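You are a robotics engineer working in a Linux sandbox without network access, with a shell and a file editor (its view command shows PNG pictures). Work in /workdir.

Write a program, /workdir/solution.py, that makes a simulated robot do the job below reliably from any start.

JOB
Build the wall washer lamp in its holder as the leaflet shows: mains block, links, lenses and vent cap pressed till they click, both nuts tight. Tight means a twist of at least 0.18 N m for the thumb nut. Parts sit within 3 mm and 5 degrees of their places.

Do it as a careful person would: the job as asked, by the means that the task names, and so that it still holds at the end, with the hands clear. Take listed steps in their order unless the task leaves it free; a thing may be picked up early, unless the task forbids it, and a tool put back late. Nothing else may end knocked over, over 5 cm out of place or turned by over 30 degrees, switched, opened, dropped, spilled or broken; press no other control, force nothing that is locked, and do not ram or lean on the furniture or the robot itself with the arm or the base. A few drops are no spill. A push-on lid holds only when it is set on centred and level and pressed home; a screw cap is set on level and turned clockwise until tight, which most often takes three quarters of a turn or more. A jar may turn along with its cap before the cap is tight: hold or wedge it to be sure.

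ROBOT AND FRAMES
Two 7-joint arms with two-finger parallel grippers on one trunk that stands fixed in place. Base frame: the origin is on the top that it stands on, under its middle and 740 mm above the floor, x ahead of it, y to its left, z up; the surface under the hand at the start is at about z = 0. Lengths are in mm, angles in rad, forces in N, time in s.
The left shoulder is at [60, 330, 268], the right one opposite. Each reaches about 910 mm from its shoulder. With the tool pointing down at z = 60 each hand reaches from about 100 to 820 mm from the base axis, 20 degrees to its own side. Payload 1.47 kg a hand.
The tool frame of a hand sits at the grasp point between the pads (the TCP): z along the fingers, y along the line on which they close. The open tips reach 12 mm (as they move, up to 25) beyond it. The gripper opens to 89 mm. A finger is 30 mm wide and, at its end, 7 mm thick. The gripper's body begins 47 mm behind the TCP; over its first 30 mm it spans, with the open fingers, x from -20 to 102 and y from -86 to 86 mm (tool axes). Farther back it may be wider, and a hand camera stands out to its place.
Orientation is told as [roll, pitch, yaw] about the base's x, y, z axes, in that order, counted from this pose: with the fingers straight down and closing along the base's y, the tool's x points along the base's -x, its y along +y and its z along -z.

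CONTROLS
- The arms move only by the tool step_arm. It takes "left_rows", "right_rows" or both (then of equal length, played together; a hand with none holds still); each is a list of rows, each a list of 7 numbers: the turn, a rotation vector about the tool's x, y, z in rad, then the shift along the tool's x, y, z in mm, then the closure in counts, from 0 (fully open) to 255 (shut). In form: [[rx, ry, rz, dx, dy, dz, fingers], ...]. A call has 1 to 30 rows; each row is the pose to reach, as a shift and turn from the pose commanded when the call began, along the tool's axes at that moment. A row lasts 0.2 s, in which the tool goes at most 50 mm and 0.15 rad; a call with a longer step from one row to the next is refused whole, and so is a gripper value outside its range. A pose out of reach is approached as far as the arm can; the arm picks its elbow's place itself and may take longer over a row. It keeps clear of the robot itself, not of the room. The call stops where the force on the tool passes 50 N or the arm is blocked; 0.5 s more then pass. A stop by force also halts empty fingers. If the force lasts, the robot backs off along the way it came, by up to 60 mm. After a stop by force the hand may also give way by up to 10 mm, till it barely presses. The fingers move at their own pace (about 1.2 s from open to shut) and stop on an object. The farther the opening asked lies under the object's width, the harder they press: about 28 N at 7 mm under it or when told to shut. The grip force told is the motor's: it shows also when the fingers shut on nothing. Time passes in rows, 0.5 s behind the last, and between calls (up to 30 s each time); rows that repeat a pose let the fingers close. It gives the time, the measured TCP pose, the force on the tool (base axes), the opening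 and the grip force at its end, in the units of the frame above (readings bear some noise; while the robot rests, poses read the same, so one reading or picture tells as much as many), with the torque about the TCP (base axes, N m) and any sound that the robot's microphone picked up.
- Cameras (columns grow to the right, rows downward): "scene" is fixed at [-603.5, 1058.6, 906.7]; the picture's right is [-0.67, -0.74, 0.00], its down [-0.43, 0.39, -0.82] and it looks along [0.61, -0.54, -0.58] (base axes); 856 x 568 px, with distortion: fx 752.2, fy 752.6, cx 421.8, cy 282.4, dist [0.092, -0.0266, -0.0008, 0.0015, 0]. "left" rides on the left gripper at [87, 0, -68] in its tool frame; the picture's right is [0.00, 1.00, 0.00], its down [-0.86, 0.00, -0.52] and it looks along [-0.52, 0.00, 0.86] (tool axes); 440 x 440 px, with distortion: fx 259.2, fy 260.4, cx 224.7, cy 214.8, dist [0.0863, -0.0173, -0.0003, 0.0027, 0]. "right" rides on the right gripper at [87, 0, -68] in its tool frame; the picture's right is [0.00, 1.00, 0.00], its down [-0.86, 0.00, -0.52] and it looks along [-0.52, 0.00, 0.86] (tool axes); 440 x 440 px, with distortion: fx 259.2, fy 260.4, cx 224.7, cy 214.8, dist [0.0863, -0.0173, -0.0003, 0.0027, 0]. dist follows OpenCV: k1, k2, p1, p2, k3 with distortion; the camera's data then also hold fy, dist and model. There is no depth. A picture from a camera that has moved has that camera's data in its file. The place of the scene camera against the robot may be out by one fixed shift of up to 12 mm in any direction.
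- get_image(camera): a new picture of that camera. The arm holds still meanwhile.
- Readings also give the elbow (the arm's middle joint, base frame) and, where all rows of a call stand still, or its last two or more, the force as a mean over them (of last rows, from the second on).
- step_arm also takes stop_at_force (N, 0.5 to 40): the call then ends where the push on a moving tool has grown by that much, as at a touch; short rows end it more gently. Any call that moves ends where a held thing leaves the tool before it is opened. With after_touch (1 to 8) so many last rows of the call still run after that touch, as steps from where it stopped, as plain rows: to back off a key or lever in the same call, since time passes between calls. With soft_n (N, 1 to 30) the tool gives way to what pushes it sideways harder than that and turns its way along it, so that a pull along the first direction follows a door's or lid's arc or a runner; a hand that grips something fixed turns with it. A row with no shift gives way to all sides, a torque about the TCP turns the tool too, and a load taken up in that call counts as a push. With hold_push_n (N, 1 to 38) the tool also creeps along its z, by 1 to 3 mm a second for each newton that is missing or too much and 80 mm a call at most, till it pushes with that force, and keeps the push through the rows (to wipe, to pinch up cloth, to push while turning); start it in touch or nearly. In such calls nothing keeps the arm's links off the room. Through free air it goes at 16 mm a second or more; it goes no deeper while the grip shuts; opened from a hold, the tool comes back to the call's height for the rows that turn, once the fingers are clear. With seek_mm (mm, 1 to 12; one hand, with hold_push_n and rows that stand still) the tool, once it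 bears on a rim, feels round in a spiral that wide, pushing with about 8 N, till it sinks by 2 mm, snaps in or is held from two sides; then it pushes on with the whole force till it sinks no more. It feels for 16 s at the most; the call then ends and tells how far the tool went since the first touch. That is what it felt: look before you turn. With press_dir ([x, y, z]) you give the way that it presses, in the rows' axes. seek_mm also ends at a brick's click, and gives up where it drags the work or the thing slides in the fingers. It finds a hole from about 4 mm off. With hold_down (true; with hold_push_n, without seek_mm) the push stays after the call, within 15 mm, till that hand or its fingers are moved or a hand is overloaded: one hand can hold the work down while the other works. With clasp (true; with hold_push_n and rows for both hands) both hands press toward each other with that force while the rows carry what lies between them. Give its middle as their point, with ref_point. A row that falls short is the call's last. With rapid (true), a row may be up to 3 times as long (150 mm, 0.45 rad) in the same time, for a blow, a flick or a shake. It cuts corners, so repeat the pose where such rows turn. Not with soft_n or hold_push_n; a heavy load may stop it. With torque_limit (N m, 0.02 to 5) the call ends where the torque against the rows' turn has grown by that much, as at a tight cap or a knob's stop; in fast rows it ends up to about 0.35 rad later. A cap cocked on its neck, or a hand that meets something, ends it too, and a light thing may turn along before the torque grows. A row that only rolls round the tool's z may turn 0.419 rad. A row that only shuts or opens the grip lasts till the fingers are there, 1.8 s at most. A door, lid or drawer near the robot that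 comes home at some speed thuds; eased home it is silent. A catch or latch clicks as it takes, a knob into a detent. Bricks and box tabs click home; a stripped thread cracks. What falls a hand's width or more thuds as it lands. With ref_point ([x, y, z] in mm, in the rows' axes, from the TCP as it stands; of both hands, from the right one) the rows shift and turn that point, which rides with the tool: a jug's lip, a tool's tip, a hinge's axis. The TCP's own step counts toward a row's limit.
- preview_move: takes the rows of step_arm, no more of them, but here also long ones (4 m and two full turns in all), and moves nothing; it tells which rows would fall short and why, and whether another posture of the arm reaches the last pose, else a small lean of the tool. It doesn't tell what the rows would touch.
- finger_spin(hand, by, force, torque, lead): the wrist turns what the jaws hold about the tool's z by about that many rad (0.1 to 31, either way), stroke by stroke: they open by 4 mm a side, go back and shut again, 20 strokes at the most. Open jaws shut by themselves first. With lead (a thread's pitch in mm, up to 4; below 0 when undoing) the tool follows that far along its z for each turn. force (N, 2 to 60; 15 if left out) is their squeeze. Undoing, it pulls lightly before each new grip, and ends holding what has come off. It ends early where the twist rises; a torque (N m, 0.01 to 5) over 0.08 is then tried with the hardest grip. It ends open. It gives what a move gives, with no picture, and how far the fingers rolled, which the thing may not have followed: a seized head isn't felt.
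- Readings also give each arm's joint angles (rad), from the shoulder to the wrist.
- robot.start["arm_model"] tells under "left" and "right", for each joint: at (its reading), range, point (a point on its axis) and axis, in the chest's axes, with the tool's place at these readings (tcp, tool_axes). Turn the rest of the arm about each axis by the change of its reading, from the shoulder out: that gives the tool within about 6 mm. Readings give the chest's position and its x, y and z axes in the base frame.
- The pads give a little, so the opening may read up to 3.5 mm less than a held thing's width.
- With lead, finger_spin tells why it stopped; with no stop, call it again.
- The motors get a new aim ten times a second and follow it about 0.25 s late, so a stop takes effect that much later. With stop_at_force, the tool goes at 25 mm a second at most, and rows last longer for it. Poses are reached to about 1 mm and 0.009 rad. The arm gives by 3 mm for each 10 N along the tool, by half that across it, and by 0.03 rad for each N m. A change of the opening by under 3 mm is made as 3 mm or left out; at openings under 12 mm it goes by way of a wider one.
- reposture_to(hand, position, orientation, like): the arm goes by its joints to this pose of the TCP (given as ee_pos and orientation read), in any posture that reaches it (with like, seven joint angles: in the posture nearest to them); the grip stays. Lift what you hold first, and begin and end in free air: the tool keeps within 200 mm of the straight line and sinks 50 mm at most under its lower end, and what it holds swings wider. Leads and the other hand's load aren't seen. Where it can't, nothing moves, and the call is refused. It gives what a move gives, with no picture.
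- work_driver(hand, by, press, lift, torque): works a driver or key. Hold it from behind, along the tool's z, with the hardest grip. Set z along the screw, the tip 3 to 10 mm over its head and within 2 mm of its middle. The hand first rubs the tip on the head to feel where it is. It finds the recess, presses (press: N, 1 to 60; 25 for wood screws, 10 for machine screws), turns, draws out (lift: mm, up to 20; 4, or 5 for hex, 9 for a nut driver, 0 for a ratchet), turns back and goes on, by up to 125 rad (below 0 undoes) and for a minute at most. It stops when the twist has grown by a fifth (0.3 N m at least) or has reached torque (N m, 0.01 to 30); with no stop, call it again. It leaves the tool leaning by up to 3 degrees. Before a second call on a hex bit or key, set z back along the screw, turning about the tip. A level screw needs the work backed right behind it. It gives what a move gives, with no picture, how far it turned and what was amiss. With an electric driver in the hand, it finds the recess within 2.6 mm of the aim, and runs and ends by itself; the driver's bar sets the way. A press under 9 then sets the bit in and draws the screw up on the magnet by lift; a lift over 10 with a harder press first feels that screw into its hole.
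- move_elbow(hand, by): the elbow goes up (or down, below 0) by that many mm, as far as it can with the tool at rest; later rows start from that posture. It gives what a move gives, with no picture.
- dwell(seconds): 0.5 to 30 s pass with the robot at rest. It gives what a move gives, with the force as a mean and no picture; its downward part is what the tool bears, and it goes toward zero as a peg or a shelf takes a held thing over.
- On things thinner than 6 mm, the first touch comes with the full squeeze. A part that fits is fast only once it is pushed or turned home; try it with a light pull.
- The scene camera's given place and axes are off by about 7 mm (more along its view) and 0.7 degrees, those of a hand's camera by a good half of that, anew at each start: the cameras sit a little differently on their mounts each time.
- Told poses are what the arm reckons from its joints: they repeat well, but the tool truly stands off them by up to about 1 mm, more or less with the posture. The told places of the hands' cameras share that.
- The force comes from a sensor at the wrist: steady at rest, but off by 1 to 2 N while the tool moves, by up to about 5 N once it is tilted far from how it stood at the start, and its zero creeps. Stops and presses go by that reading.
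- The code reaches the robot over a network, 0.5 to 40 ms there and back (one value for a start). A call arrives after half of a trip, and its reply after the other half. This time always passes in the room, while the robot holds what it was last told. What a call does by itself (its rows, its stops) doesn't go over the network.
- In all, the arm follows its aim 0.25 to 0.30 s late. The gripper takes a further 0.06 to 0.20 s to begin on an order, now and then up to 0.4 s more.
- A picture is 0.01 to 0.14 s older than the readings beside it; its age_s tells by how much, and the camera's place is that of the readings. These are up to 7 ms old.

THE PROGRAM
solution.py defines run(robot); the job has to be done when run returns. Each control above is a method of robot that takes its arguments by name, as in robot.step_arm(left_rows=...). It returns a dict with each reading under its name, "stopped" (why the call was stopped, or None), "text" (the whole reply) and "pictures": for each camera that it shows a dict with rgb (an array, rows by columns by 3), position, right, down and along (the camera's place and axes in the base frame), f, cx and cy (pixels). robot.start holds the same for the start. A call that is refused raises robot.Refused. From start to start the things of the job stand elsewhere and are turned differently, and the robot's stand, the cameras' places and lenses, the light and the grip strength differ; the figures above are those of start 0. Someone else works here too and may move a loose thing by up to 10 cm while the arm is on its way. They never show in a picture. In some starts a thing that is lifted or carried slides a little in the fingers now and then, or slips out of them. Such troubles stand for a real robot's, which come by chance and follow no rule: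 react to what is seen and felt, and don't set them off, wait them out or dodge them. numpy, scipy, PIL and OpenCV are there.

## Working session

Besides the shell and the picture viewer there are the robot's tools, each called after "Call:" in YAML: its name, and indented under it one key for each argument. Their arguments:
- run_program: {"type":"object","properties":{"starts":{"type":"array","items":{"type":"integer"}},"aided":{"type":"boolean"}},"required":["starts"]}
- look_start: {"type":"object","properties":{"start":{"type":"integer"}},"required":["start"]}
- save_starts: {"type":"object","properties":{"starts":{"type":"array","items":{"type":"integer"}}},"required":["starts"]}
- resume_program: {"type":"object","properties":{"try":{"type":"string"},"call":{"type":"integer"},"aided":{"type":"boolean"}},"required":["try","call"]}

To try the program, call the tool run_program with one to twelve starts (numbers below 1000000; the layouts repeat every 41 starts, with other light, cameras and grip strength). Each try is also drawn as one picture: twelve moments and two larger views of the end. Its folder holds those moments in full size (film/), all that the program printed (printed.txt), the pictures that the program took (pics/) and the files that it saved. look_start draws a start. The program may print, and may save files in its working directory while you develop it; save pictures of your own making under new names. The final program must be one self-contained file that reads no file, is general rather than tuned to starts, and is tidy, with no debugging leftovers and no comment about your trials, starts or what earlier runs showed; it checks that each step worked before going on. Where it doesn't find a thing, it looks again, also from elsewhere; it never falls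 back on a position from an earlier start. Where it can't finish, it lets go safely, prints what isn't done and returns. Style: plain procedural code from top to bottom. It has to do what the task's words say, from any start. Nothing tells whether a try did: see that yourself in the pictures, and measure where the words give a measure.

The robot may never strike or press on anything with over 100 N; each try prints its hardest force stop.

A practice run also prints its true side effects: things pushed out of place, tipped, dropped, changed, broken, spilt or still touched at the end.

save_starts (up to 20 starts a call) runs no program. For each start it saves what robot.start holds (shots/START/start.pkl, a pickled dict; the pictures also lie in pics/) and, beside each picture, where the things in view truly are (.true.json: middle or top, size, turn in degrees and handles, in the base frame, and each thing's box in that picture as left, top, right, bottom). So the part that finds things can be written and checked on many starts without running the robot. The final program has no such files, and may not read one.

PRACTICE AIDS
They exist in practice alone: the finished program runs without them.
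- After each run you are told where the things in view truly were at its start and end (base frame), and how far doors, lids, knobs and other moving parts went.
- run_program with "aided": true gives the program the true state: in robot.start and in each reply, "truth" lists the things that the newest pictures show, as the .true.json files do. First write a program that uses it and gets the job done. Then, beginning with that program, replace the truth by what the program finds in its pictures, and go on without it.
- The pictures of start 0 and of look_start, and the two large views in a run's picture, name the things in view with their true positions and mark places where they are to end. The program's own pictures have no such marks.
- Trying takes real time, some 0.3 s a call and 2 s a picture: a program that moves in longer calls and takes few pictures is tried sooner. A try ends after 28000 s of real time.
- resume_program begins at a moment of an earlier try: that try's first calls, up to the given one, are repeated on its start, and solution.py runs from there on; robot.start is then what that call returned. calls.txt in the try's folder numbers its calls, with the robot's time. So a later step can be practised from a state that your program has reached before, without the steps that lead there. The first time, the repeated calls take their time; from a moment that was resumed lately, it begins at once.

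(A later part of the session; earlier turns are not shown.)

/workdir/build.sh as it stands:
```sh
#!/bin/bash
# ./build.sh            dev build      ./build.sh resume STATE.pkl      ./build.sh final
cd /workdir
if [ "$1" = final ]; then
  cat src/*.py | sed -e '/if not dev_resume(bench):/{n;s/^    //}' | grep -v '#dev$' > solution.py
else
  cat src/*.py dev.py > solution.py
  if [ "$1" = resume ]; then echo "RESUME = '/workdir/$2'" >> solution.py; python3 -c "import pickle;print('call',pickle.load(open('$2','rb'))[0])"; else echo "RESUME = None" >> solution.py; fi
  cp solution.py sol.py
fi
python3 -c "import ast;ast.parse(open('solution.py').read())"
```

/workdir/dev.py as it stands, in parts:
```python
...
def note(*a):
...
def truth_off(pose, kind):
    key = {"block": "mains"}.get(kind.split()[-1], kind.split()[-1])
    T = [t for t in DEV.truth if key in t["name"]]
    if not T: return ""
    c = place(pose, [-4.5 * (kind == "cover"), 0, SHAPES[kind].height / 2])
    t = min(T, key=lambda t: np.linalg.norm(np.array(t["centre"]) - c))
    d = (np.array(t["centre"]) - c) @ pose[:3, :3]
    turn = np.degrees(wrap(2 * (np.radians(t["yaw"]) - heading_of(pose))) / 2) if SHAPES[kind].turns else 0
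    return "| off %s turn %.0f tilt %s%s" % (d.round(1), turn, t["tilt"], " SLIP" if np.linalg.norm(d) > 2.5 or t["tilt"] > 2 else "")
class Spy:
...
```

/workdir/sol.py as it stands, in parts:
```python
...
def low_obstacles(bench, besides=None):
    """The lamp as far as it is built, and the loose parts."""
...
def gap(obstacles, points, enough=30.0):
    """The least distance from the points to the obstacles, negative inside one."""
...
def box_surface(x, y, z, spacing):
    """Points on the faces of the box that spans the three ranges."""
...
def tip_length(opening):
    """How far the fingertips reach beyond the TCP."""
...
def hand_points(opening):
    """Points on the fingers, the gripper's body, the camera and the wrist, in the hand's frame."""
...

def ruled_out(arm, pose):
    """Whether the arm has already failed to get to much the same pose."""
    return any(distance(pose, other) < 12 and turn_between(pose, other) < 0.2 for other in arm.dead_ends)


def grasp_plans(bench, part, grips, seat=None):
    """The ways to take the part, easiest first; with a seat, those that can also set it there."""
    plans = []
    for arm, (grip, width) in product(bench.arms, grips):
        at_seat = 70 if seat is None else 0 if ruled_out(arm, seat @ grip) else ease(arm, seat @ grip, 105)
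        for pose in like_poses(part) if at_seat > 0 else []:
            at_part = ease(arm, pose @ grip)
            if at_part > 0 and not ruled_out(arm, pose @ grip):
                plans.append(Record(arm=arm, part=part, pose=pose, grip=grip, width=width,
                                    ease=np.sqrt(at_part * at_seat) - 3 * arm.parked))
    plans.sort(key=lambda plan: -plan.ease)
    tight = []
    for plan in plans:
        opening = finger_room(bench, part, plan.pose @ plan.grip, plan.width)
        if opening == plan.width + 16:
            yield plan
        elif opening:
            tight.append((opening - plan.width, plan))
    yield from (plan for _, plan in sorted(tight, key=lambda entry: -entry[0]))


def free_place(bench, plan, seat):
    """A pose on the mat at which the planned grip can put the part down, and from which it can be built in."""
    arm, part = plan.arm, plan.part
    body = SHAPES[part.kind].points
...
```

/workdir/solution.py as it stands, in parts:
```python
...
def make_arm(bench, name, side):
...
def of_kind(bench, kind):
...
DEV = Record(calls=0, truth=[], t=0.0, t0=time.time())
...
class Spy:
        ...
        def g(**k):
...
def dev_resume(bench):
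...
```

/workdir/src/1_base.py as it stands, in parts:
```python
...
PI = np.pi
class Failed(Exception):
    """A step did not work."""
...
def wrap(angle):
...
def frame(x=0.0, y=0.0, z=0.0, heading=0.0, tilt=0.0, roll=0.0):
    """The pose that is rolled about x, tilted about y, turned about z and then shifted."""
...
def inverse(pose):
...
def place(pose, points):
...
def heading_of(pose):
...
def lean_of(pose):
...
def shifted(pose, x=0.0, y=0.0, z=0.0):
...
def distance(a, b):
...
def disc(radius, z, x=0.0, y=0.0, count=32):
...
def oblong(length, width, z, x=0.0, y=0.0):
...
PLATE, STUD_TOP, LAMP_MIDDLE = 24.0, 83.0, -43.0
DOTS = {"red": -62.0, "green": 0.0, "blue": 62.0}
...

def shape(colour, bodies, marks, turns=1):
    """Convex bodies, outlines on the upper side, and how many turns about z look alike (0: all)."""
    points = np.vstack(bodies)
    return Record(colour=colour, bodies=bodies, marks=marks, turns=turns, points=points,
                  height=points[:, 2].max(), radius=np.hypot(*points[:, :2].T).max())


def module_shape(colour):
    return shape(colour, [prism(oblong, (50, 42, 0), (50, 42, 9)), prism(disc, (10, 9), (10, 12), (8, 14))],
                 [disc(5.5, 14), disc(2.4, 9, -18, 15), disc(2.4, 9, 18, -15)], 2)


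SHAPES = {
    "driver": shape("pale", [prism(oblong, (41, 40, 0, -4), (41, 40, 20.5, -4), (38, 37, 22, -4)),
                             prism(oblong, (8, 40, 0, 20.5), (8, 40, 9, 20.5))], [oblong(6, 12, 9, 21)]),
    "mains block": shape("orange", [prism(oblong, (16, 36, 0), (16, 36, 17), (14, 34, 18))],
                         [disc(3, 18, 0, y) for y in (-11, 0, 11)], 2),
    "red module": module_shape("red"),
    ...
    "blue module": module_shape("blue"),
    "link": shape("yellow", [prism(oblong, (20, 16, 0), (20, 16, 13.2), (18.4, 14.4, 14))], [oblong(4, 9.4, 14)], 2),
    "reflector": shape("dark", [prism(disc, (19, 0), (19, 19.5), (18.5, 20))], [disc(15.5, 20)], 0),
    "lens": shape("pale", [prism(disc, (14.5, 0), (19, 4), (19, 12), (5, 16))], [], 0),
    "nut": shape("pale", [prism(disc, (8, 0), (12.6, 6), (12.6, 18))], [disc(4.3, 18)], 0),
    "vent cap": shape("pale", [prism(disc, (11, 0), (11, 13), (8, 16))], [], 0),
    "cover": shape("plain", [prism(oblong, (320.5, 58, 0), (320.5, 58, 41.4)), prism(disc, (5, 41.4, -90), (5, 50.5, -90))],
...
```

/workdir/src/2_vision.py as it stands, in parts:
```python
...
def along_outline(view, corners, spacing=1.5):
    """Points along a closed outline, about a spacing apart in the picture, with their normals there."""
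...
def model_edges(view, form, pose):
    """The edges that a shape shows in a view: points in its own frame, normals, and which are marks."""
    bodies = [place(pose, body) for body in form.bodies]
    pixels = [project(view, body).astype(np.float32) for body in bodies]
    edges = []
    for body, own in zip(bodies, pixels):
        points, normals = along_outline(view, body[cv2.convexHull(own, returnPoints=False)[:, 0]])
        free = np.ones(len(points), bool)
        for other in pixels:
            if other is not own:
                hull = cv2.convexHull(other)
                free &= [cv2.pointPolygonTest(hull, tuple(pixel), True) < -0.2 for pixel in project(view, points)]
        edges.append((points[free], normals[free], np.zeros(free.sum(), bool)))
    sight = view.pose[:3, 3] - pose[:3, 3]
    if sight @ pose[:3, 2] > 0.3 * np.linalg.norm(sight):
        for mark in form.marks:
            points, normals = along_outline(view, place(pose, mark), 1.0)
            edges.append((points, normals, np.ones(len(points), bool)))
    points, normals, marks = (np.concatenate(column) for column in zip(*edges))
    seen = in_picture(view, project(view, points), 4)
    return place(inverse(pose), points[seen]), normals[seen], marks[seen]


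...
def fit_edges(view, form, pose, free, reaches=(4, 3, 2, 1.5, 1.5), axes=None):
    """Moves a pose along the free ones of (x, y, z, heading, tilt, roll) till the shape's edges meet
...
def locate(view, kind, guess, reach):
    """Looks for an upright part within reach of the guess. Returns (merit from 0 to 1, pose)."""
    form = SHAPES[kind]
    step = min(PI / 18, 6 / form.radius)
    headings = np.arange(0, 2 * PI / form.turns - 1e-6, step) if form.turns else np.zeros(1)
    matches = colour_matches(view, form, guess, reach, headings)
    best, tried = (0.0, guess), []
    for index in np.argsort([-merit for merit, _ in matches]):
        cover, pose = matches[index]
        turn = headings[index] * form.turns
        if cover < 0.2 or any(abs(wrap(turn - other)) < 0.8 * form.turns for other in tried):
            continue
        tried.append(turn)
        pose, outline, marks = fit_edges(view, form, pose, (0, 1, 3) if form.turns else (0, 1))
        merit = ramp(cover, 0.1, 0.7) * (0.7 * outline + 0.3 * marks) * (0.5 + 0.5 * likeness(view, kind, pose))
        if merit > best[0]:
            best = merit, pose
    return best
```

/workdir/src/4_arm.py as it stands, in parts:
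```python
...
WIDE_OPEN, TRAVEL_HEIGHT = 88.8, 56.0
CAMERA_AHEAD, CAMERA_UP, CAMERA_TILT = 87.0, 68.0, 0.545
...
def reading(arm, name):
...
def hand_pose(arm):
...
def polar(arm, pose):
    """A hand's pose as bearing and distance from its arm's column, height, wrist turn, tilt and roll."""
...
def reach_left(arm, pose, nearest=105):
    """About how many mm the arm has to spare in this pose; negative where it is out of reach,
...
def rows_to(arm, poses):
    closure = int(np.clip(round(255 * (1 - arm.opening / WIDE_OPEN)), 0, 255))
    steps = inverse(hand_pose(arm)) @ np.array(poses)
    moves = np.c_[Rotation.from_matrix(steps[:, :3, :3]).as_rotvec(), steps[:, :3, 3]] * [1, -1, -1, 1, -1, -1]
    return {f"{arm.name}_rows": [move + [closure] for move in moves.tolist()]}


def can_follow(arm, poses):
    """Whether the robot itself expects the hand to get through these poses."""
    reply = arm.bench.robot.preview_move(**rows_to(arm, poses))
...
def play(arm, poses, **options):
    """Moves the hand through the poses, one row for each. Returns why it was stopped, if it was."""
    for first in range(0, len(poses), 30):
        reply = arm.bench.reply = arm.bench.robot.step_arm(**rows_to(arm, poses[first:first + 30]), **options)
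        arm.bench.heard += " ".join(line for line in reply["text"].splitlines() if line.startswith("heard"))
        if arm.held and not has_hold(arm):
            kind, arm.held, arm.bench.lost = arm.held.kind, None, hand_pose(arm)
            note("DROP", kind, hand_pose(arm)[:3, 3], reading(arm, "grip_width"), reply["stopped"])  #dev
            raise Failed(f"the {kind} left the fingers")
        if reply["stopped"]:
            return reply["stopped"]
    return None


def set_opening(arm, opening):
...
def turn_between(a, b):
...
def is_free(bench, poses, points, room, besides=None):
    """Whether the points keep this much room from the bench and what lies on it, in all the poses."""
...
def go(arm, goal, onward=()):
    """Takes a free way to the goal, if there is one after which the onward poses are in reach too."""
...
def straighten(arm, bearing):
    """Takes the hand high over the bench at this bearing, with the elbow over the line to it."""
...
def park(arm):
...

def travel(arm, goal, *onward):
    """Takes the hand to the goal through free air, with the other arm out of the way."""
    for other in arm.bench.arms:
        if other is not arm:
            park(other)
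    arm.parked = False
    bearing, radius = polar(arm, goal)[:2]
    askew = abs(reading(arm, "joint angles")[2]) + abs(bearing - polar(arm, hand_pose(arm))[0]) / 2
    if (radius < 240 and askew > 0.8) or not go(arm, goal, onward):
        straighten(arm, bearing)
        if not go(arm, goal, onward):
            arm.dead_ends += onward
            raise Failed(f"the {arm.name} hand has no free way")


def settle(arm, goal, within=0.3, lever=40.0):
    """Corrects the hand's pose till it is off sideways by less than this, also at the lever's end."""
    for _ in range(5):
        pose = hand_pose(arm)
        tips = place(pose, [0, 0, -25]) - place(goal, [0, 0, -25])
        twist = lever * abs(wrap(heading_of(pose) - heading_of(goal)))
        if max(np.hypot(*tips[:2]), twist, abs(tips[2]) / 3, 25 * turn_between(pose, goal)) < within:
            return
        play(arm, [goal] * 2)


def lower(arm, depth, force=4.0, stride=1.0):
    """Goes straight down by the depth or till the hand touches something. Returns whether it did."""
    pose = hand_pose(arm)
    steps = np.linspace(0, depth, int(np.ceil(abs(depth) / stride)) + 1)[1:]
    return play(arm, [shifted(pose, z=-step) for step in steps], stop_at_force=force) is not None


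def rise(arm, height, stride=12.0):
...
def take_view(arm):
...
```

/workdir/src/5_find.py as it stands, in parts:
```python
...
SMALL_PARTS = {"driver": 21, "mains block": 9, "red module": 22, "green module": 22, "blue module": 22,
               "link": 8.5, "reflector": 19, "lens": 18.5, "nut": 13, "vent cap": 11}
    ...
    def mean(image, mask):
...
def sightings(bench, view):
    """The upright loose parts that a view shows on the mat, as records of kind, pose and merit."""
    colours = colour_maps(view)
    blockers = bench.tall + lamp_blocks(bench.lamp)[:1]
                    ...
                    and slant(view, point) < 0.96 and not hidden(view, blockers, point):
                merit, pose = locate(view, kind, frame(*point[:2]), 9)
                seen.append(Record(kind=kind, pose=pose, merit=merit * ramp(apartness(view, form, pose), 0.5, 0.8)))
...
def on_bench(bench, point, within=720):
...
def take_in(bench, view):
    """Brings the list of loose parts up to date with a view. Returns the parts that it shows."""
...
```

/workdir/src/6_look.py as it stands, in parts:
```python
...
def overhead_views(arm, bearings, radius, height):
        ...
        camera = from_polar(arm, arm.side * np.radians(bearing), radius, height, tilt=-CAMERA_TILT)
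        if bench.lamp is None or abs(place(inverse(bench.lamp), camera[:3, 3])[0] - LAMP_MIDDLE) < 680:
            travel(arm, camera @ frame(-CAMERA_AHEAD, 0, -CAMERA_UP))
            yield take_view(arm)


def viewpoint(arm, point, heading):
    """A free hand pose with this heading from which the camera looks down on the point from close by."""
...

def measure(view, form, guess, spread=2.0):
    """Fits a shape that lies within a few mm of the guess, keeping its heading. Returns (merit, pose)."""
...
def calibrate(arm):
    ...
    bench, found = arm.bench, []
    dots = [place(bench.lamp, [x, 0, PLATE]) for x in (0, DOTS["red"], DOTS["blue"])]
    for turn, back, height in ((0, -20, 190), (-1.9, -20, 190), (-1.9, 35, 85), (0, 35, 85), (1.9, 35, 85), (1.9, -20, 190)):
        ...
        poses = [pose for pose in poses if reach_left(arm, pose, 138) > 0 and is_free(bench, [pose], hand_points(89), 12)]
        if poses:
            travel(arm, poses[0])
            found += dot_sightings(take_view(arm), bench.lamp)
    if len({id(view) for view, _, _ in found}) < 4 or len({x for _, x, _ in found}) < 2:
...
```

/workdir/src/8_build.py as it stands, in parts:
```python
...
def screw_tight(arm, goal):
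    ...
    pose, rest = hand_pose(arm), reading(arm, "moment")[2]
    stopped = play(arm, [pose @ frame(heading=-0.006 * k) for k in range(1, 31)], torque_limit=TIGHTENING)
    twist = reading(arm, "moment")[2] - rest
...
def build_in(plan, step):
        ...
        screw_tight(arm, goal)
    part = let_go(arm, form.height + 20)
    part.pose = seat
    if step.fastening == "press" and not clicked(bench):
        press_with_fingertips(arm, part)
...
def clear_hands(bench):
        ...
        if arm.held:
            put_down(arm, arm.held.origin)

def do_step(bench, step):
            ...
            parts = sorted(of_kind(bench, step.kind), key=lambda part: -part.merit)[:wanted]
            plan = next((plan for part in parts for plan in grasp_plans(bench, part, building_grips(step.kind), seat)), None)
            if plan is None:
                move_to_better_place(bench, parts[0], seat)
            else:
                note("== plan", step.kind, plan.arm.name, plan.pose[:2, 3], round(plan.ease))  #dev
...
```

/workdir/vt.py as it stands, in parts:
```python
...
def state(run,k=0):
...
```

View /workdir/v/m.png

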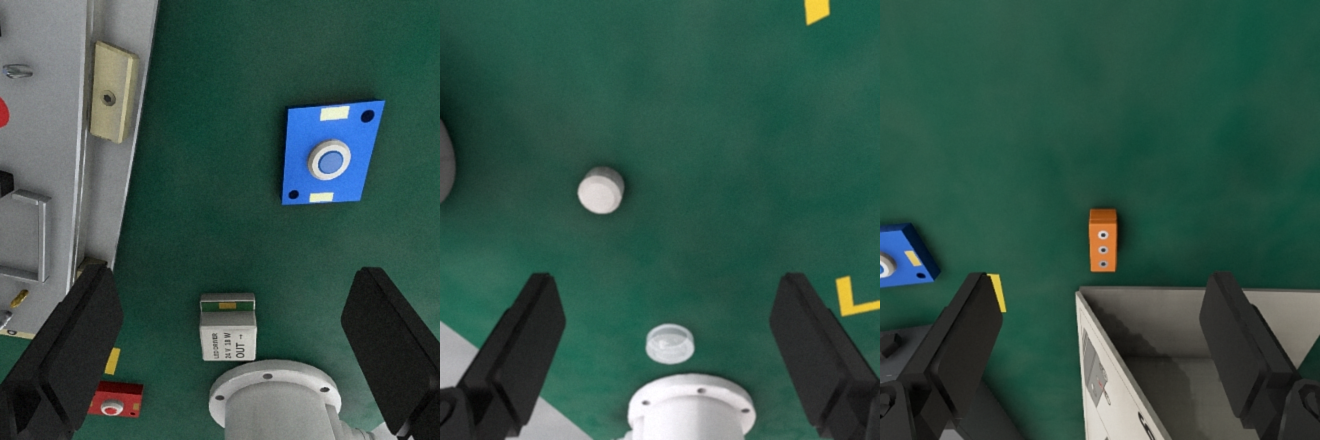

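```bash
cd /workdir
python3 - <<'E'
def sub(f,a,b):
    s=open(f).read(); assert s.count(a)==1,(f,a,s.count(a)); open(f,'w').write(s.replace(a,b))
# ---- arm
sub('src/4_arm.py','''    steps = inverse(hand_pose(arm)) @ np.array(poses)
    moves = np.c_[Rotation.from_matrix(steps[:, :3, :3]).as_rotvec(), steps[:, :3, 3]] * [1, -1, -1, 1, -1, -1]
''','''    steps = inverse(hand_pose(arm)) @ np.array(poses)
    turns = Rotation.from_matrix(steps[:, :3, :3]).as_rotvec()
    for before, turn in zip(turns, turns[1:]):
        if before @ turn < -2:
            turn *= 1 - 2 * PI / np.linalg.norm(turn)
    moves = np.c_[turns, steps[:, :3, 3]] * [1, -1, -1, 1, -1, -1]
''')
sub('src/4_arm.py','''range(0, len(poses), 30):
        reply = arm.bench.reply = arm.bench.robot.step_arm(**rows_to(arm, poses[first:first + 30]), **options)''','''range(0, len(poses), 22):
        reply = arm.bench.reply = arm.bench.robot.step_arm(**rows_to(arm, poses[first:first + 22]), **options)''')
sub('src/4_arm.py','''    steps = np.linspace(0, depth, int(np.ceil(abs(depth) / stride)) + 1)[1:]''','''    steps = np.linspace(0, depth, min(int(np.ceil(abs(depth) / stride)), 22) + 1)[1:]''')
sub('src/4_arm.py','if (radius < 240 and askew > 0.8) or not go','if (radius < 240 and askew > 0.8 and not arm.held) or not go')
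sub('src/8_build.py','-0.006 * k) for k in range(1, 31)','-0.008 * k) for k in range(1, 23)')
# ---- shapes
sub('src/1_base.py','''def shape(colour, bodies, marks, turns=1):
    """Convex bodies, outlines on the upper side, and how many turns about z look alike (0: all)."""
    points = np.vstack(bodies)
    return Record(colour=colour, bodies=bodies, marks=marks, turns=turns, points=points,
''','''def shape(colour, bodies, marks, turns=1, tipped=()):
    """Convex bodies, outlines on their faces (anticlockwise from outside), how many turns about z
    look alike (0: all), and the tilts and rolls in degrees at which the shape can rest besides upright."""
    points = np.vstack(bodies)
    rests = [frame(0, 0, 0, 0, *np.radians(angles)) for angles in ((0, 0), *tipped)]
    rests = [shifted(rest, *-place(rest, points).mean(0)[:2], -place(rest, points)[:, 2].min()) for rest in rests[1:]]
    return Record(colour=colour, bodies=bodies, marks=marks, turns=turns, points=points, rests=[frame()] + rests,
''')
sub('src/1_base.py','''disc(2.4, 9, 18, -15)], 2)''','''disc(2.4, 9, 18, -15)], 2, BOX_RESTS + [(164, 0), (0, 159)])''')
sub('src/1_base.py','''def module_shape''','''BOX_RESTS, ROUND_RESTS = [(0, 180), (0, 90), (-90, 0)], [(180, 0), (90, 0)]


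def module_shape''')
sub('src/1_base.py','[oblong(6, 12, 9, 21)]),','[oblong(6, 12, 9, 21)], 1, BOX_RESTS + [(0, -90)]),')
sub('src/1_base.py','for y in (-11, 0, 11)], 2),','for y in (-11, 0, 11)], 2, BOX_RESTS),')
sub('src/1_base.py','[oblong(4, 9.4, 14)], 2),','[oblong(4, 9.4, 14)], 2, BOX_RESTS),')
sub('src/1_base.py','[disc(15.5, 20)], 0),','[disc(15.5, 20)], 0, ROUND_RESTS),')
sub('src/1_base.py','(5, 16))], [], 0),','(5, 16))], [], 0, ROUND_RESTS + [(164, 0)]),')
sub('src/1_base.py','[disc(4.3, 18)], 0),','[disc(4.3, 18)], 0, ROUND_RESTS + [(52, 0)]),')
sub('src/1_base.py','(8, 16))], [], 0),','(8, 16))], [], 0, ROUND_RESTS),')
# ---- vision
sub('src/2_vision.py','''    sight = view.pose[:3, 3] - pose[:3, 3]
    if sight @ pose[:3, 2] > 0.3 * np.linalg.norm(sight):
        for mark in form.marks:
            points, normals = along_outline(view, place(pose, mark), 1.0)
''','''    for mark in (place(pose, mark) for mark in form.marks):
        sight, outward = view.pose[:3, 3] - mark[0], np.cross(mark[1] - mark[0], mark[2] - mark[1])
        if sight @ outward > 0.3 * np.linalg.norm(sight) * np.linalg.norm(outward):
            points, normals = along_outline(view, mark, 1.0)
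''')
sub('src/2_vision.py','''    """Looks for an upright part within reach of the guess. Returns (merit from 0 to 1, pose)."""
    form = SHAPES[kind]
    step = min(PI / 18, 6 / form.radius)
    headings = np.arange(0, 2 * PI / form.turns - 1e-6, step) if form.turns else np.zeros(1)
''','''    """Looks for a part that rests as in the guess, within reach of it. Returns (merit from 0 to 1, pose)."""
    form = SHAPES[kind]
    turns = form.turns if abs(guess[2, 2]) > 0.999 else 1
    headings = np.arange(0, 2 * PI / turns - 1e-6, min(PI / 18, 6 / form.radius)) if turns else np.zeros(1)
''')
sub('src/2_vision.py','''        turn = headings[index] * form.turns
        if cover < 0.2 or any(abs(wrap(turn - other)) < 0.8 * form.turns for other in tried):''','''        turn = headings[index] * turns
        if cover < 0.2 or any(abs(wrap(turn - other)) < 0.8 * turns for other in tried):''')
sub('src/2_vision.py','(0, 1, 3) if form.turns else (0, 1))','(0, 1, 3) if turns else (0, 1))')
sub('src/5_find.py','locate(view, kind, frame(*point[:2]), 9)','locate(view, kind, frame(*point[:2]), 9 + form.radius - radius)')
# ---- look
s=open('src/6_look.py').read()
a=s.index('def viewpoint'); b=s.index('def measure')
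s=s[:a]+'''def viewpoints(arm, point, heading):
    """Free hand poses from which the camera shows the point, the nearest and steepest views with this heading first."""
    bearing, poses = polar(arm, frame(*point))[0], []
    for turned, back, aside, height in product((heading, bearing, bearing + 1.3, bearing - 1.3),
                                               (68, 45, 20, -10, -40), (0, 45, -45, 90, -90), (55, 80, 110, 150, 200)):
        out, up = np.hypot(CAMERA_AHEAD - back, aside), CAMERA_UP + height
        if abs(aside) < 0.5 * up and out < 0.85 * up:
            poses.append((up + out + 45 * abs(wrap(turned - heading)), frame(*point, turned) @ frame(-back, aside, height)))
    for _, pose in sorted(poses, key=lambda entry: entry[0]):
        if reach_left(arm, pose, 138) > 0 and polar(arm, pose)[1] > 195 and not ruled_out(arm, pose) \\
                and is_free(arm.bench, [pose], hand_points(89), 12):
            yield pose


def look_at(arm, point, heading):
    arm.opening = WIDE_OPEN
    for pose in islice(viewpoints(arm, point, heading), 3):
        if reaches(arm, pose):
            return take_view(arm)
    raise Failed(f"the {arm.name} hand has no place to look from")


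'''+s[b:]
s=s.replace('''        if bench.lamp is None or abs(place(inverse(bench.lamp), camera[:3, 3])[0] - LAMP_MIDDLE) < 680:
            travel(arm, camera @ frame(-CAMERA_AHEAD, 0, -CAMERA_UP))
            yield take_view(arm)''','''        pose = camera @ frame(-CAMERA_AHEAD, 0, -CAMERA_UP)
        if (bench.lamp is None or on_bench(bench, camera[:3, 3], 680)) and reach_left(arm, pose) > 0 and reaches(arm, pose):
            yield take_view(arm)''')
s=s.replace('''        if poses:
            travel(arm, poses[0])
            found +=''','''        if any(reaches(arm, pose) for pose in poses[:3]):
            found +=''')
s=s.replace("dots = [place(bench.lamp, [x, 0, PLATE]) for x in (0, DOTS[\"red\"], DOTS[\"blue\"])]","dots = [place(bench.lamp, [x, 0, PLATE]) for x in DOTS.values()]\n    dots.sort(key=lambda dot: abs(polar(arm, frame(*dot))[1] - 380))")
open('src/6_look.py','w').write(s)
s=open('src/4_arm.py').read()
a=s.index('def travel('); b=s.index('def settle(')
s=s[:a]+'''def ruled_out(arm, pose):
    """Whether the arm has already failed to get to much the same pose."""
    return any(np.linalg.norm(pose[:3, 3] - other[:3, 3]) < 25 and turn_between(pose, other) < 0.2 for other in arm.dead_ends)


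def reaches(arm, goal, *onward):
    """Takes the hand to the goal through free air, with the other arm out of the way. Returns whether it found a way."""
    for other in arm.bench.arms:
        if other is not arm:
            park(other)
    arm.parked = False
    bearing, radius = polar(arm, goal)[:2]
    askew = abs(reading(arm, "joint angles")[2]) + abs(bearing - polar(arm, hand_pose(arm))[0]) / 2
    if (radius > 240 or askew < 0.8 or arm.held) and go(arm, goal, onward):
        return True
    if askew > 0.3:
        straighten(arm, bearing)
        if go(arm, goal, onward):
            return True
    arm.dead_ends += [goal, *onward]
    return False


def travel(arm, goal, *onward):
    if not reaches(arm, goal, *onward):
        raise Failed(f"the {arm.name} hand has no free way")


'''+s[b:]
open('src/4_arm.py','w').write(s)
E
cat > src/7_pick.py <<'E'


# ---------------------------------------------------------------- planning grasps

def handling(width, tips, offset, rim, entered=2.6):
    """A part's size between the fingers, the height of the fingertips above its underside, the grip's place
    along it, and how high above its seat it stands when it misses it and at most when it has entered."""
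    return Record(width=width, tips=tips, offset=offset, rim=rim, entered=entered)


HANDLING = {"driver": handling(40, 7, -4, 5), "mains block": handling(36, 6, 0, 8),
            **{f"{colour} module": handling(42, 2, 0, 11) for colour in DOTS},
            "link": handling(16, 4, 4, 9.5), "reflector": handling(38, 6, 0, 5),
            "lens": handling(38, 5, 0, 4), "cover": handling(58, 16, 0, 21),
            "nut": handling(26, 5, 0, 17.6, 10), "vent cap": handling(22, 3, 0, 9)}


def is_upright(part):
    return lean_of(part.pose) < 0.1


def lowest(pose, points):
    return place(pose, points)[:, 2].min()


def building_grips(part):
    """The grips with which an upright part can be built in, as (the part's pose or one that looks the same,
    the hand's pose in the part's frame, width)."""
    how, turns = HANDLING[part.kind], SHAPES[part.kind].turns or 16
    grips = [frame(how.offset, 0, how.tips + tip_length(how.width), turn) for turn in (0, PI)]
    return [(part.pose @ frame(heading=2 * PI * k / turns), grip, how.width) for grip in grips for k in range(turns)]


def flank_headings(part):
    """The headings across which the fingers meet the part squarely."""
    x, y, z = part.pose[:3, :3].T
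    if SHAPES[part.kind].turns == 0:
        if abs(z[2]) > 0.99:
            return np.arange(16) * PI / 8
        x = y = np.cross(z, [0, 0, 1])
    return {np.arctan2(axis[1], axis[0]) + side for axis in (x, y, z) if abs(axis[2]) < 0.12 for side in (PI / 2, -PI / 2)}


def flank_grips(part, headings, tilts):
    """Grips on the flanks of a part however it rests, with the fingers' corners just clear of what it rests on."""
    grips = []
    for heading in headings:
        turned = frame(*part.pose[:2, 3], 0, heading)
        points = place(inverse(turned) @ part.pose, SHAPES[part.kind].points)
        right, left = points[:, 1].min(), points[:, 1].max()
        flanks = [points[abs(points[:, 1] - side) < 1.2] for side in (left, right)]
        low, high = np.max([flank.min(0) for flank in flanks], 0), np.min([flank.max(0) for flank in flanks], 0)
        width, tip, span = left - right, tip_length(left - right), high[0] - low[0]
        for tilt, out, on_pad in product(tilts, (0, span / 4) if 30 < span < 60 else (0,), (0, 8, -8)):
            middle = (low + high) / 2 + [out, 0, 0]
            grasp = frame(*middle, tilt=tilt) @ frame(-on_pad, 0, tip - 7)
            grasp = shifted(grasp, z=max(points[:, 2].min() + 1.5 - lowest(grasp, oblong(30, 1, -tip)), 0))
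            along, _, up = place(inverse(grasp), middle)
            if width < 70 and abs(along) < 13 and up > -tip - 1:
                grips.append((part.pose, inverse(part.pose) @ turned @ grasp, width))
    return grips


def finger_room(bench, part, grasp, width):
    """The widest of a few openings with which the hand is clear of all else in this pose, or None."""
    for opening in int(width + 0.5) + np.array([16, 11, 7]):
        cloud = place(grasp, hand_points(opening))
        if cloud[:, 2].min() > 0.5 and gap(bench.tall, cloud, 1) > 0 and gap(low_obstacles(bench, part), cloud, 4) > 2.5:
            return opening
    return None


def ease(arm, pose, nearest=138):
    """How easily the arm works in this pose; negative where it cannot."""
    spare = min(reach_left(arm, pose, nearest), reach_left(arm, shifted(pose, z=90), nearest))
    if spare < 0 or ruled_out(arm, pose):
        return min(spare, -5)
    return min(spare, 70) * (1 - 0.1 * abs(polar(arm, pose)[3]) - 0.5 * lean_of(pose))


def grasp_plans(bench, part, grips, worth):
    """The ways to take the part with these grips, best first: easy to reach, with room for the fingers,
    and with a high worth(arm, grip, width) for what is to follow."""
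    plans = []
    for arm, (pose, grip, width) in product(bench.arms, grips):
        at_part = ease(arm, pose @ grip)
        onward = worth(arm, grip, width) if at_part > 0 else 0
        if onward > 0:
            plans.append(Record(arm=arm, part=part, pose=pose, grip=grip, width=width,
                                ease=np.sqrt(at_part * onward) - 3 * arm.parked))
    tight = []
    for plan in sorted(plans, key=lambda plan: -plan.ease):
        opening = finger_room(bench, part, plan.pose @ plan.grip, plan.width)
        if opening and opening > plan.width + 15:
            yield plan
        elif opening:
            tight.append((round(opening - plan.width), plan))
    yield from (plan for _, plan in sorted(tight, key=lambda entry: -entry[0]))


def building_plans(bench, part, seat):
    return grasp_plans(bench, part, building_grips(part), lambda arm, grip, width: ease(arm, seat @ grip, 105))


def moving_plans(bench, part):
    grips = flank_grips(part, flank_headings(part), (0, 0.26, 0.4, 0.52))
    return grasp_plans(bench, part, grips, lambda arm, grip, width: 70 - np.hypot(*grip[:2, 3]))


def turning_tilt(part, grip, width):
    """How far to tilt the hand back so that a tipped part comes upright, or from upside down onto its side:
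    (how poorly that does, from its miss in angle and the fall that is left; the hand's tilt)."""
    grasp, hand = part.pose @ grip, hand_points(int(width))
    top = place(frame(heading=-heading_of(grasp)), part.pose[:3, 2])
    wanted = np.arctan2(top[0], top[2]) % (2 * PI)
    wanted -= PI / 2 * (wanted > 2)
    options = []
    for tilt in np.radians([-45, -55, -65, -72]):
        fall = lowest(frame(tilt=tilt) @ inverse(grip), SHAPES[part.kind].points) - lowest(frame(tilt=tilt), hand) + 1.5
        options.append((abs(lean_of(grasp) - tilt - wanted) / 0.25 + max(fall, 0) / 9, tilt))
    return min(options)


def turning_plans(bench, part):
    top = part.pose[:3, 2]
    headings = [heading for heading in flank_headings(part) if abs(np.cross(top, frame(heading=heading)[:3, 0])[2]) < 0.15]
    grips = flank_grips(part, headings, (0, 0.2, 0.4, 0.6))
    return grasp_plans(bench, part, grips, lambda arm, grip, width: 70 - 30 * turning_tilt(part, grip, width)[0])


def useful_plans(bench, part, seat):
    return building_plans(bench, part, seat) if is_upright(part) else turning_plans(bench, part)


def free_places(bench, plan, tilt, turns, near):
    """Hand poses with this tilt and one of these wrist turns in which the planned grip puts the part down
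    on free mat, those nearest to the given poses first."""
    arm, form = plan.arm, SHAPES[plan.part.kind]
    in_hand, hand = inverse(plan.grip), hand_points(int(plan.width + 16))
    tilted = frame(tilt=tilt)
    height = max(-lowest(tilted @ in_hand, form.points), 1.5 - lowest(tilted, hand_points(int(plan.width))))
    body = place(in_hand, box_surface(*zip(form.points.min(0), form.points.max(0)), 9))
    obstacles = bench.tall + low_obstacles(bench, plan.part)
    spots = [frame(x, y, height) for x in range(130, 520, 35) for y in range(-630, 631, 35) if on_bench(bench, [x, y, 0], 560)]
    spots.sort(key=lambda spot: sum(distance(spot, pose) for pose in near))
    for spot, turn in product(spots, turns):
        pose = spot @ frame(heading=polar(arm, spot)[0] + turn) @ tilted
        if ease(arm, pose) > 12 and gap(obstacles, place(pose, body), 40) > 25 + 14 * (tilt < 0) \
                and gap(obstacles, place(pose, hand)) > 12:
            yield pose


def better_places(bench, plan, seat):
    """Hand poses that put the part down, resting as it does now, where it can be built in or turned over."""
    others = Record(**{**vars(bench), "loose": [other for other in bench.loose if other is not plan.part]})
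    turns = (0, 0.8, -0.8, 1.6, -1.6)
    for pose in free_places(bench, plan, lean_of(plan.pose @ plan.grip), turns, [plan.pose, plan.pose, seat]):
        onward = next(useful_plans(others, Record(kind=plan.part.kind, pose=pose @ inverse(plan.grip)), seat), None)
        if onward and onward.ease > 25:
            yield pose


# ---------------------------------------------------------------- picking up and putting down

def turned_like(pose, other, turns):
    """The pose that looks like the first one and is turned most nearly like the other."""
    step = inverse(pose) @ other
    angle = np.arctan2(step[1, 0] - step[0, 1], step[0, 0] + step[1, 1])
    return pose @ frame(heading=round(angle * turns / (2 * PI)) * 2 * PI / turns if turns else angle)


def look_closely(plan):
    """Measures the planned part from close by and brings the plan up to date."""
    arm, bench, kind = plan.arm, plan.arm.bench, plan.part.kind
    heading = heading_of(plan.pose @ plan.grip)
    middle = place(plan.pose, [0, 0, SHAPES[kind].height / 2]) + [0, 0, 8]
    view = look_at(arm, place(frame(*middle, heading), [110 * (kind == "cover"), 0, 12 * (kind == "cover")]), heading)
    bench.loose = [part for part in bench.loose if part is not plan.part]
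    seen = [part for part in take_in(bench, view) if part.kind == kind and distance(part.pose, plan.pose) < 25]
    note("looked", kind, plan.pose[:2, 3], [(part.pose[:2, 3], np.degrees(lean_of(part.pose)), part.merit, truth_off(part.pose, kind)) for part in seen])  #dev
    if not seen:
        bench.lost = plan.pose
        raise Failed(f"the {kind} is not where it was")
    pose = turned_like(seen[0].pose, plan.pose, SHAPES[kind].turns)
    if turn_between(pose, plan.pose) > 0.3 or reach_left(arm, pose @ plan.grip, 130) < 0:
        raise Failed(f"the {kind} lies otherwise than it seemed")
    plan.part, plan.pose = seen[0], pose


def pose_in_hand(arm, view):
    """Fits the held part, which can only slide and turn between the pads. Returns (merit, its pose in the hand)."""
    hand, form = hand_pose(arm), SHAPES[arm.held.kind]
    pose, outline, marks = fit_edges(view, form, hand @ arm.held.in_hand, (0, 2, 4), axes=hand)
    return 0.6 * outline + 0.4 * marks, inverse(hand) @ pose


def pick(plan):
    """Takes the part from the mat and notes how it sits in the hand."""
    arm, bench, kind = plan.arm, plan.arm.bench, plan.part.kind
    look_closely(plan)
    form, grasp = SHAPES[kind], plan.pose @ plan.grip
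    opening = finger_room(bench, plan.part, grasp, plan.width)
    if opening is None:
        raise Failed(f"no room for the fingers at the {kind}")
    arm.opening = opening
    over = place(plan.pose, form.points)[:, 2].max() - lowest(grasp, hand_points(opening)) + 13
    travel(arm, shifted(grasp, z=over), grasp)
    pose, outline, _ = fit_edges(take_view(arm), form, plan.pose, (0, 1))
    note("pregrasp", pose[:2, 3] - plan.pose[:2, 3], outline, opening, over)  #dev
    if outline < 0.3 or distance(pose, plan.pose) > 3.5:
        raise Failed(f"the {kind} has been moved")
    settle(arm, shifted(grasp, z=over), 1.0)
    if lower(arm, hand_pose(arm)[2, 3] - grasp[2, 3], 5, 2.5) and hand_pose(arm)[2, 3] > grasp[2, 3] + 2:
        rise(arm, over)
        raise Failed(f"a finger came down on something at the {kind}")
    settle(arm, grasp, 0.6, 10)
    set_opening(arm, plan.width - 9)
    width = reading(arm, "grip_width")
    if not plan.width - 3 < width < plan.width + 1.5:
        note("width", width, plan.width)  #dev
        set_opening(arm, opening)
        rise(arm, over)
        raise Failed(f"the fingers did not close on the {kind}")
    planned, found = inverse(plan.grip), inverse(hand_pose(arm)) @ plan.pose
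    slack = found[:3, 3] - planned[:3, 3]
    arm.held = Record(kind=kind, width=width, in_hand=shifted(planned, slack[0], 0, slack[2]), origin=hand_pose(arm))
    bench.loose = [part for part in bench.loose if part is not plan.part]
    merit, seen = pose_in_hand(arm, take_view(arm))
    note("gripped", width, reading(arm, "finger_force"), slack, merit, seen[:3, 3] - arm.held.in_hand[:3, 3], np.degrees(lean_of(inverse(seen) @ arm.held.in_hand)), truth_off(hand_pose(arm) @ arm.held.in_hand, kind))  #dev


def let_go(arm, height):
    """Opens the fingers a little and lifts them off the part."""
    width, arm.held = arm.held.width, None
    set_opening(arm, width + 9)
    rise(arm, height)


def nearest_rest(kind, pose):
    """The resting pose on the mat that a part takes when it is let go in this pose."""
    form = SHAPES[kind]
    middle, options = place(pose, form.points.mean(0)), []
    for rest, k in product(form.rests, range(form.turns or 24)):
        option = rest @ frame(heading=2 * PI * k / (form.turns or 24))
        options.append(frame(*middle[:2]) @ turned_like(frame(), pose @ inverse(option), 0) @ option)
    return min(options, key=lambda option: turn_between(option, pose))


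def put_down(arm, places):
    """Sets the held part on the mat with the hand in the first of these poses that it gets to."""
    held = arm.held
    for goal in islice(places, 6):
        if go(arm, shifted(goal, z=26), [goal]):
            break
    else:
        goal = held.origin
        travel(arm, shifted(goal, z=26), goal)
    settle(arm, shifted(goal, z=26), 1.5)
    lower(arm, 26.5, 3, 1.5)
    note("put", hand_pose(arm)[:3, 3] - goal[:3, 3], np.degrees(polar(arm, goal)[3:5]), reading(arm, "joint angles"))  #dev
    part = Record(kind=held.kind, pose=nearest_rest(held.kind, hand_pose(arm) @ held.in_hand), merit=0.6, coarseness=1.0)
    let_go(arm, 62)
    arm.bench.loose.append(part)


def move_to_better_place(bench, part, seat):
    for plan in islice(moving_plans(bench, part), 6):
        if next(better_places(bench, plan, seat), None) is not None:
            note("relay", part.kind, plan.arm.name, plan.pose[:2, 3], np.degrees(lean_of(plan.pose @ plan.grip)), plan.width)  #dev
            pick(plan)
            put_down(plan.arm, better_places(bench, plan, seat))
            return
    raise Failed(f"the {part.kind} is out of reach")


def turn_over(bench, plan):
    """Picks a tipped part up, tilts the hand far back and puts the part down on its next face."""
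    cost, tilt = turning_tilt(plan.part, plan.grip, plan.width)
    note("turn", plan.part.kind, plan.arm.name, np.degrees([lean_of(plan.pose), lean_of(plan.pose @ plan.grip), tilt]), cost, plan.width)  #dev
    pick(plan)
    put_down(plan.arm, free_places(bench, plan, tilt, (1.2, -1.2), [plan.pose]))
E
python3 - <<'E'
def sub(f,a,b):
    s=open(f).read(); assert s.count(a)==1,(f,a,s.count(a)); open(f,'w').write(s.replace(a,b))
sub('/workdir/src/8_build.py','''    part = let_go(arm, form.height + 20)
    part.pose = seat
''','''    let_go(arm, form.height + 20)
    part = Record(kind=step.kind, pose=seat)
''')
sub('/workdir/src/8_build.py','put_down(arm, arm.held.origin)','put_down(arm, [])')
sub('/workdir/src/8_build.py','''for plan in grasp_plans(bench, part, building_grips(step.kind), seat)), None)
            if plan is None:
                move_to_better_place(bench, parts[0], seat)
''','''for plan in useful_plans(bench, part, seat)), None)
            if plan is None:
                move_to_better_place(bench, parts[0], seat)
            elif not is_upright(plan.part):
                turn_over(bench, plan)
''')
sub('/workdir/dev.py','''    return "| off %s turn %.0f tilt %s%s" % (d.round(1), turn, t["tilt"], " SLIP" if np.linalg.norm(d) > 2.5 or t["tilt"] > 2 else "")''',
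'''    lean = np.degrees(lean_of(pose))
    return "| off %s turn %.0f tilt %s%s" % (d.round(1), turn if lean < 5 else 0, t["tilt"], " SLIP" if np.linalg.norm(d) > 2.5 or abs(t["tilt"] - lean) > 2.5 else "")''')
E
./build.sh; cat > t9.py <<'E'
from vt import *
sol.note=lambda *a:None
s=state('runs/019_start1',0); b=Record(**{k:v for k,v in s.items() if k!='arms_'}); b.arms=[Record(bench=b,**dict(a,dead_ends=[])) for a in s['arms_']]
b.loose=[]
for k in SMALL_PARTS:
    if k[:2] in('gr','bl'): continue
    for r in SHAPES[k].rests[1:]:
        t=time.time(); p=Record(kind=k,pose=frame(420,380,0,0.3)@r)
        pl=next(turning_plans(b,p),None)
        if not pl:
            p=Record(kind=k,pose=frame(420,380,0,0.3+PI)@r); pl=next(turning_plans(b,p),None)
        if not pl: print(k,round(np.degrees(lean_of(r))),'none'); continue
        c,tl=turning_tilt(p,pl.grip,pl.width); g=pl.pose@pl.grip
        fp=next(free_places(b,pl,tl,(1.2,-1.2),[pl.pose]),None)
        end=fp@inverse(pl.grip)
        print(k,round(np.degrees(lean_of(r))),'w%.0f pick %.0f place %.0f cost %.1f'%(pl.width,np.degrees(lean_of(g)),np.degrees(tl),c),'lean after %.0f fall %.1f -> %.0f'%(np.degrees(lean_of(end)),lowest(end,SHAPES[k].points),np.degrees(lean_of(nearest_rest(k,end)))),place(inverse(pl.grip),[0,0,SHAPES[k].height/2]),'ease %.0f %.1fs'%(pl.ease,time.time()-t))
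E
python3 t9.py
```

```text
driver 180 w40 pick 23 place -65 cost 0.1 lean after 92 fall 0.0 -> 90 [-16.98  -0.   -27.34] ease 60 0.1s
driver 90 w49 pick 23 place -65 cost 0.8 lean after 2 fall 5.6 -> 0 [ -2.01  -0.   -13.52] ease 47 0.0s
driver 90 w40 pick 34 place -55 cost 0.9 lean after 1 fall 7.3 -> 0 [  0.62   0.   -16.7 ] ease 11 0.0s
driver 90 w49 pick 23 place -65 cost 0.8 lean after 2 fall 5.6 -> 0 [ -2.01   0.   -13.52] ease 45 0.0s
mains block 180 w36 pick 23 place -65 cost 0.4 lean after 92 fall 2.2 -> 90 [ -4.92  -0.   -24.73] ease 57 0.0s
mains block 90 w16 pick 23 place -65 cost 0.3 lean after 2 fall 1.2 -> 0 [ -8.    -0.   -18.04] ease 54 0.0s
mains block 90 w36 pick 34 place -55 cost 1.0 lean after 1 fall 8.6 -> 0 [  4.37   0.   -23.85] ease 11 0.0s
red module 180 w42 pick 23 place -65 cost 0.1 lean after 92 fall -0.0 -> 90 [-15.66  -0.   -30.95] ease 60 0.1s
red module 90 w50 pick 23 place -65 cost 0.8 lean after 2 fall 5.5 -> 0 [ -5.7    0.   -14.93] ease 47 0.0s
red module 90 w42 pick 34 place -55 cost 0.8 lean after 1 fall 6.5 -> 0 [ -5.94   0.   -15.55] ease 12 0.0s
red module 164 w42 pick 0 place -72 cost 0.1 lean after 92 fall -0.0 -> 90 [-19.95  -0.   -19.37] ease 67 0.0s
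red module 159 w50 pick 0 place -72 cost 0.2 lean after 87 fall 0.0 -> 90 [-17.71  -0.   -18.23] ease 62 0.0s
link 180 w16 pick 11 place -65 cost 0.9 lean after 104 fall -0.0 -> 90 [ -6.82  -0.   -23.85] ease 51 0.0s
link 90 w20 pick 11 place -65 cost 1.1 lean after 14 fall 1.0 -> 0 [ -7.02   0.   -22.9 ] ease 45 0.0s
link 90 w16 pick 34 place -55 cost 1.2 lean after 1 fall 10.6 -> 0 [  3.24   0.   -22.78] ease 10 0.0s
reflector 180 w38 pick 23 place -65 cost 0.1 lean after 92 fall 0.0 -> 90 [ -5.31  -0.   -23.66] ease 60 0.1s
reflector 90 w38 pick 23 place -65 cost 0.2 lean after 2 fall 0.1 -> 0 [ -8.    -0.   -17.29] ease 60 0.0s
lens 180 w38 pick 23 place -65 cost 0.1 lean after 92 fall 0.0 -> 90 [  2.25  -0.   -22.64] ease 60 0.1s
lens 90 w38 pick 23 place -65 cost 0.4 lean after 2 fall 2.3 -> 0 [ -8.    -0.   -17.29] ease 56 0.0s
lens 164 w38 pick 0 place -72 cost 0.3 lean after 92 fall 1.8 -> 90 [ -8.     0.   -17.29] ease 64 0.0s
nut 180 w25 pick 23 place -65 cost 0.7 lean after 92 fall 5.0 -> 90 [  1.86  -0.   -22.34] ease 52 0.1s
nut 90 w25 pick 23 place -65 cost 0.1 lean after 2 fall 0.0 -> 0 [ -9.09  -0.   -23.06] ease 60 0.0s
nut 52 w25 pick 0 place -55 cost 0.2 lean after 3 fall -0.0 -> 0 [-10.36  -0.   -19.77] ease 66 0.0s
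vent cap 180 w22 pick 23 place -65 cost 0.1 lean after 92 fall 0.0 -> 90 [ -4.53  -0.   -26.22] ease 60 0.1s
vent cap 90 w22 pick 23 place -65 cost 0.6 lean after 2 fall 3.7 -> 0 [ -4.32  -0.   -22.87] ease 54 0.0s
```

```bash
cd /workdir && cat > exp4.py <<'E'
LABELS=[]
def refit(view, kind, pose):
    key = {"block": "mains"}.get(kind.split()[-1], kind.split()[-1])
    c = place(pose, [0, 0, SHAPES[kind].height / 2])
    T = [t for t in DEV.truth if key in t["name"]]
    t = min(T, key=lambda t: np.linalg.norm(np.array(t["centre"]) - c))
    pose = shifted(pose, *(np.array(t["centre"][:2]) - c[:2]))
    fits=[fit_edges(view, SHAPES[kind], frame(*c,a)@frame(*-c)@pose if 0 else frame(*t["centre"],a)@frame(*-np.array(t["centre"]))@pose, (0, 1, 3) if SHAPES[kind].turns or abs(pose[2,2])<0.99 else (0,1)) for a in (0,0.15,-0.15)]
    pose,o,m=max(fits,key=lambda f:f[1])
    LABELS.append((DEV.calls,kind,pose,t)); pickle.dump(LABELS,open("labels.pkl","wb"))
    note("refit",kind,round(np.degrees(lean_of(pose))),t["tilt"],o,t["centre"],c)
    return pose,t
def look_closely(plan):
    arm,kind=plan.arm,plan.part.kind
    view=look_at(arm,place(plan.pose,[0,0,SHAPES[kind].height/2])+[0,0,8],heading_of(plan.pose@plan.grip))
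    plan.pose,t=refit(view,kind,plan.pose)
_tt=turning_tilt
def forced(part,grip,width):
    grasp, hand = part.pose @ grip, hand_points(int(width)); options=[]
    for tilt in np.radians([-45, -55, -65, -72]):
        fall = lowest(frame(tilt=tilt) @ inverse(grip), SHAPES[part.kind].points) - lowest(frame(tilt=tilt), hand) + 1.5
        options.append((abs(lean_of(grasp) - tilt - PI/2) / 0.25 + max(fall, 0) / 9, tilt))
    return min(options)
def _run(robot):
    global turning_tilt
    b = Record(robot=robot, reply=robot.start, heard="", lamp=None, loose=[], built=[], lost=None, searches=0)
    b.arms = [make_arm(b, "left", 1), make_arm(b, "right", -1)]
    dev_resume(b)
    for kind,xy in KINDS:
        part=min(of_kind(b,kind),key=lambda p:distance(p.pose,frame(*xy)))
        try:
            for stage in range(4):
                turning_tilt=forced if stage<2 else _tt
                if stage<2:
                    top=part.pose[:3,2]
                    hs=[h for h in flank_headings(part) if stage==0 or top@frame(heading=h)[:3,0]<-0.9]
                    gs=[g for g in flank_grips(part,hs,(0,0.2,0.4,0.6)) if kind!="mains block" or g[2]>30]
                    plan=next(grasp_plans(b,part,gs,lambda arm,grip,width:70-30*forced(part,grip,width)[0]),None)
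                else: plan=next(turning_plans(b,part),None)
                turn_over(b,plan)
                part=b.loose[-1]; arm=plan.arm
                for turn in (-1.2,0.3):
                    view=look_at(arm,place(part.pose,[0,0,SHAPES[kind].height/2])+[0,0,8],polar(arm,part.pose)[0]+turn)
                    part.pose,t=refit(view,kind,part.pose)
                if abs(t["tilt"]-np.degrees(lean_of(part.pose)))>25: note("TROUBLE state",kind,stage,t); break
        except Exception as e:
            note("TROUBLE",kind,traceback.format_exc()[-300:])
            for a in b.arms:
                if a.held: put_down(a,[])
KINDS=(("driver",(407,311)),("red module",(348,237)),("link",(494,323)),("mains block",(162,167)),("reflector",(357,-439)),("lens",(404,-338)),("nut",(396,-234)),("vent cap",(433,-417)))
E
./build.sh resume runs/016_start3/state_00.pkl; cat exp4.py >> solution.py
```

```text
call 53
```

Call:
resume_program:
  try: "016_start3"
  call: 53
  aided: true

```text
start 3: the program ran to its end; ended at 368 s after 195 calls; force stops 0; side effects: none; picture: runs/020_start3/film.png
truly, at the start (base frame, mm): led driver middle [407.0, 311.0, 11.0], turned -146.0 degrees; led module middle [348.0, 237.0, 7.0], turned -173.0 degrees; reflector middle [357.0, -439.0, 10.0], turned -105.0 degrees; led module middle [417.0, 535.0, 7.0], turned -40.0 degrees; reflector middle [261.0, -241.0, 10.0], turned -129.0 degrees; led module middle [205.0, 341.0, 7.0], turned -128.0 degrees; reflector middle [115.0, -102.0, 10.0], turned 149.0 degrees; lamp cover middle [427.0, -19.0, 26.0], turned -89.0 degrees; mains block middle [162.0, 167.0, 9.0], turned -76.0 degrees; collimator lens middle [485.0, -317.0, 8.0], turned -3.0 degrees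; bridge link middle [294.0, 394.0, 7.0], turned -170.0 degrees; collimator lens middle [404.0, -338.0, 8.0], turned 129.0 degrees; bridge link middle [494.0, 323.0, 7.0], turned -144.0 degrees; collimator lens middle [195.0, -251.0, 8.0], turned 83.0 degrees; thumb nut middle [396.0, -234.0, 9.0], turned 6.0 degrees; vent cap middle [433.0, -417.0, 8.0], turned -172.0 degrees
truly, at the end (base frame, mm): 
solution.py:1599: UserWarning: Gimbal lock detected. Setting third angle to zero since it is not possible to uniquely determine all angles.
  view=look_at(arm,place(part.pose,[0,0,SHAPES[kind].height/2])+[0,0,8],polar(arm,part.pose)[0]+turn)
```

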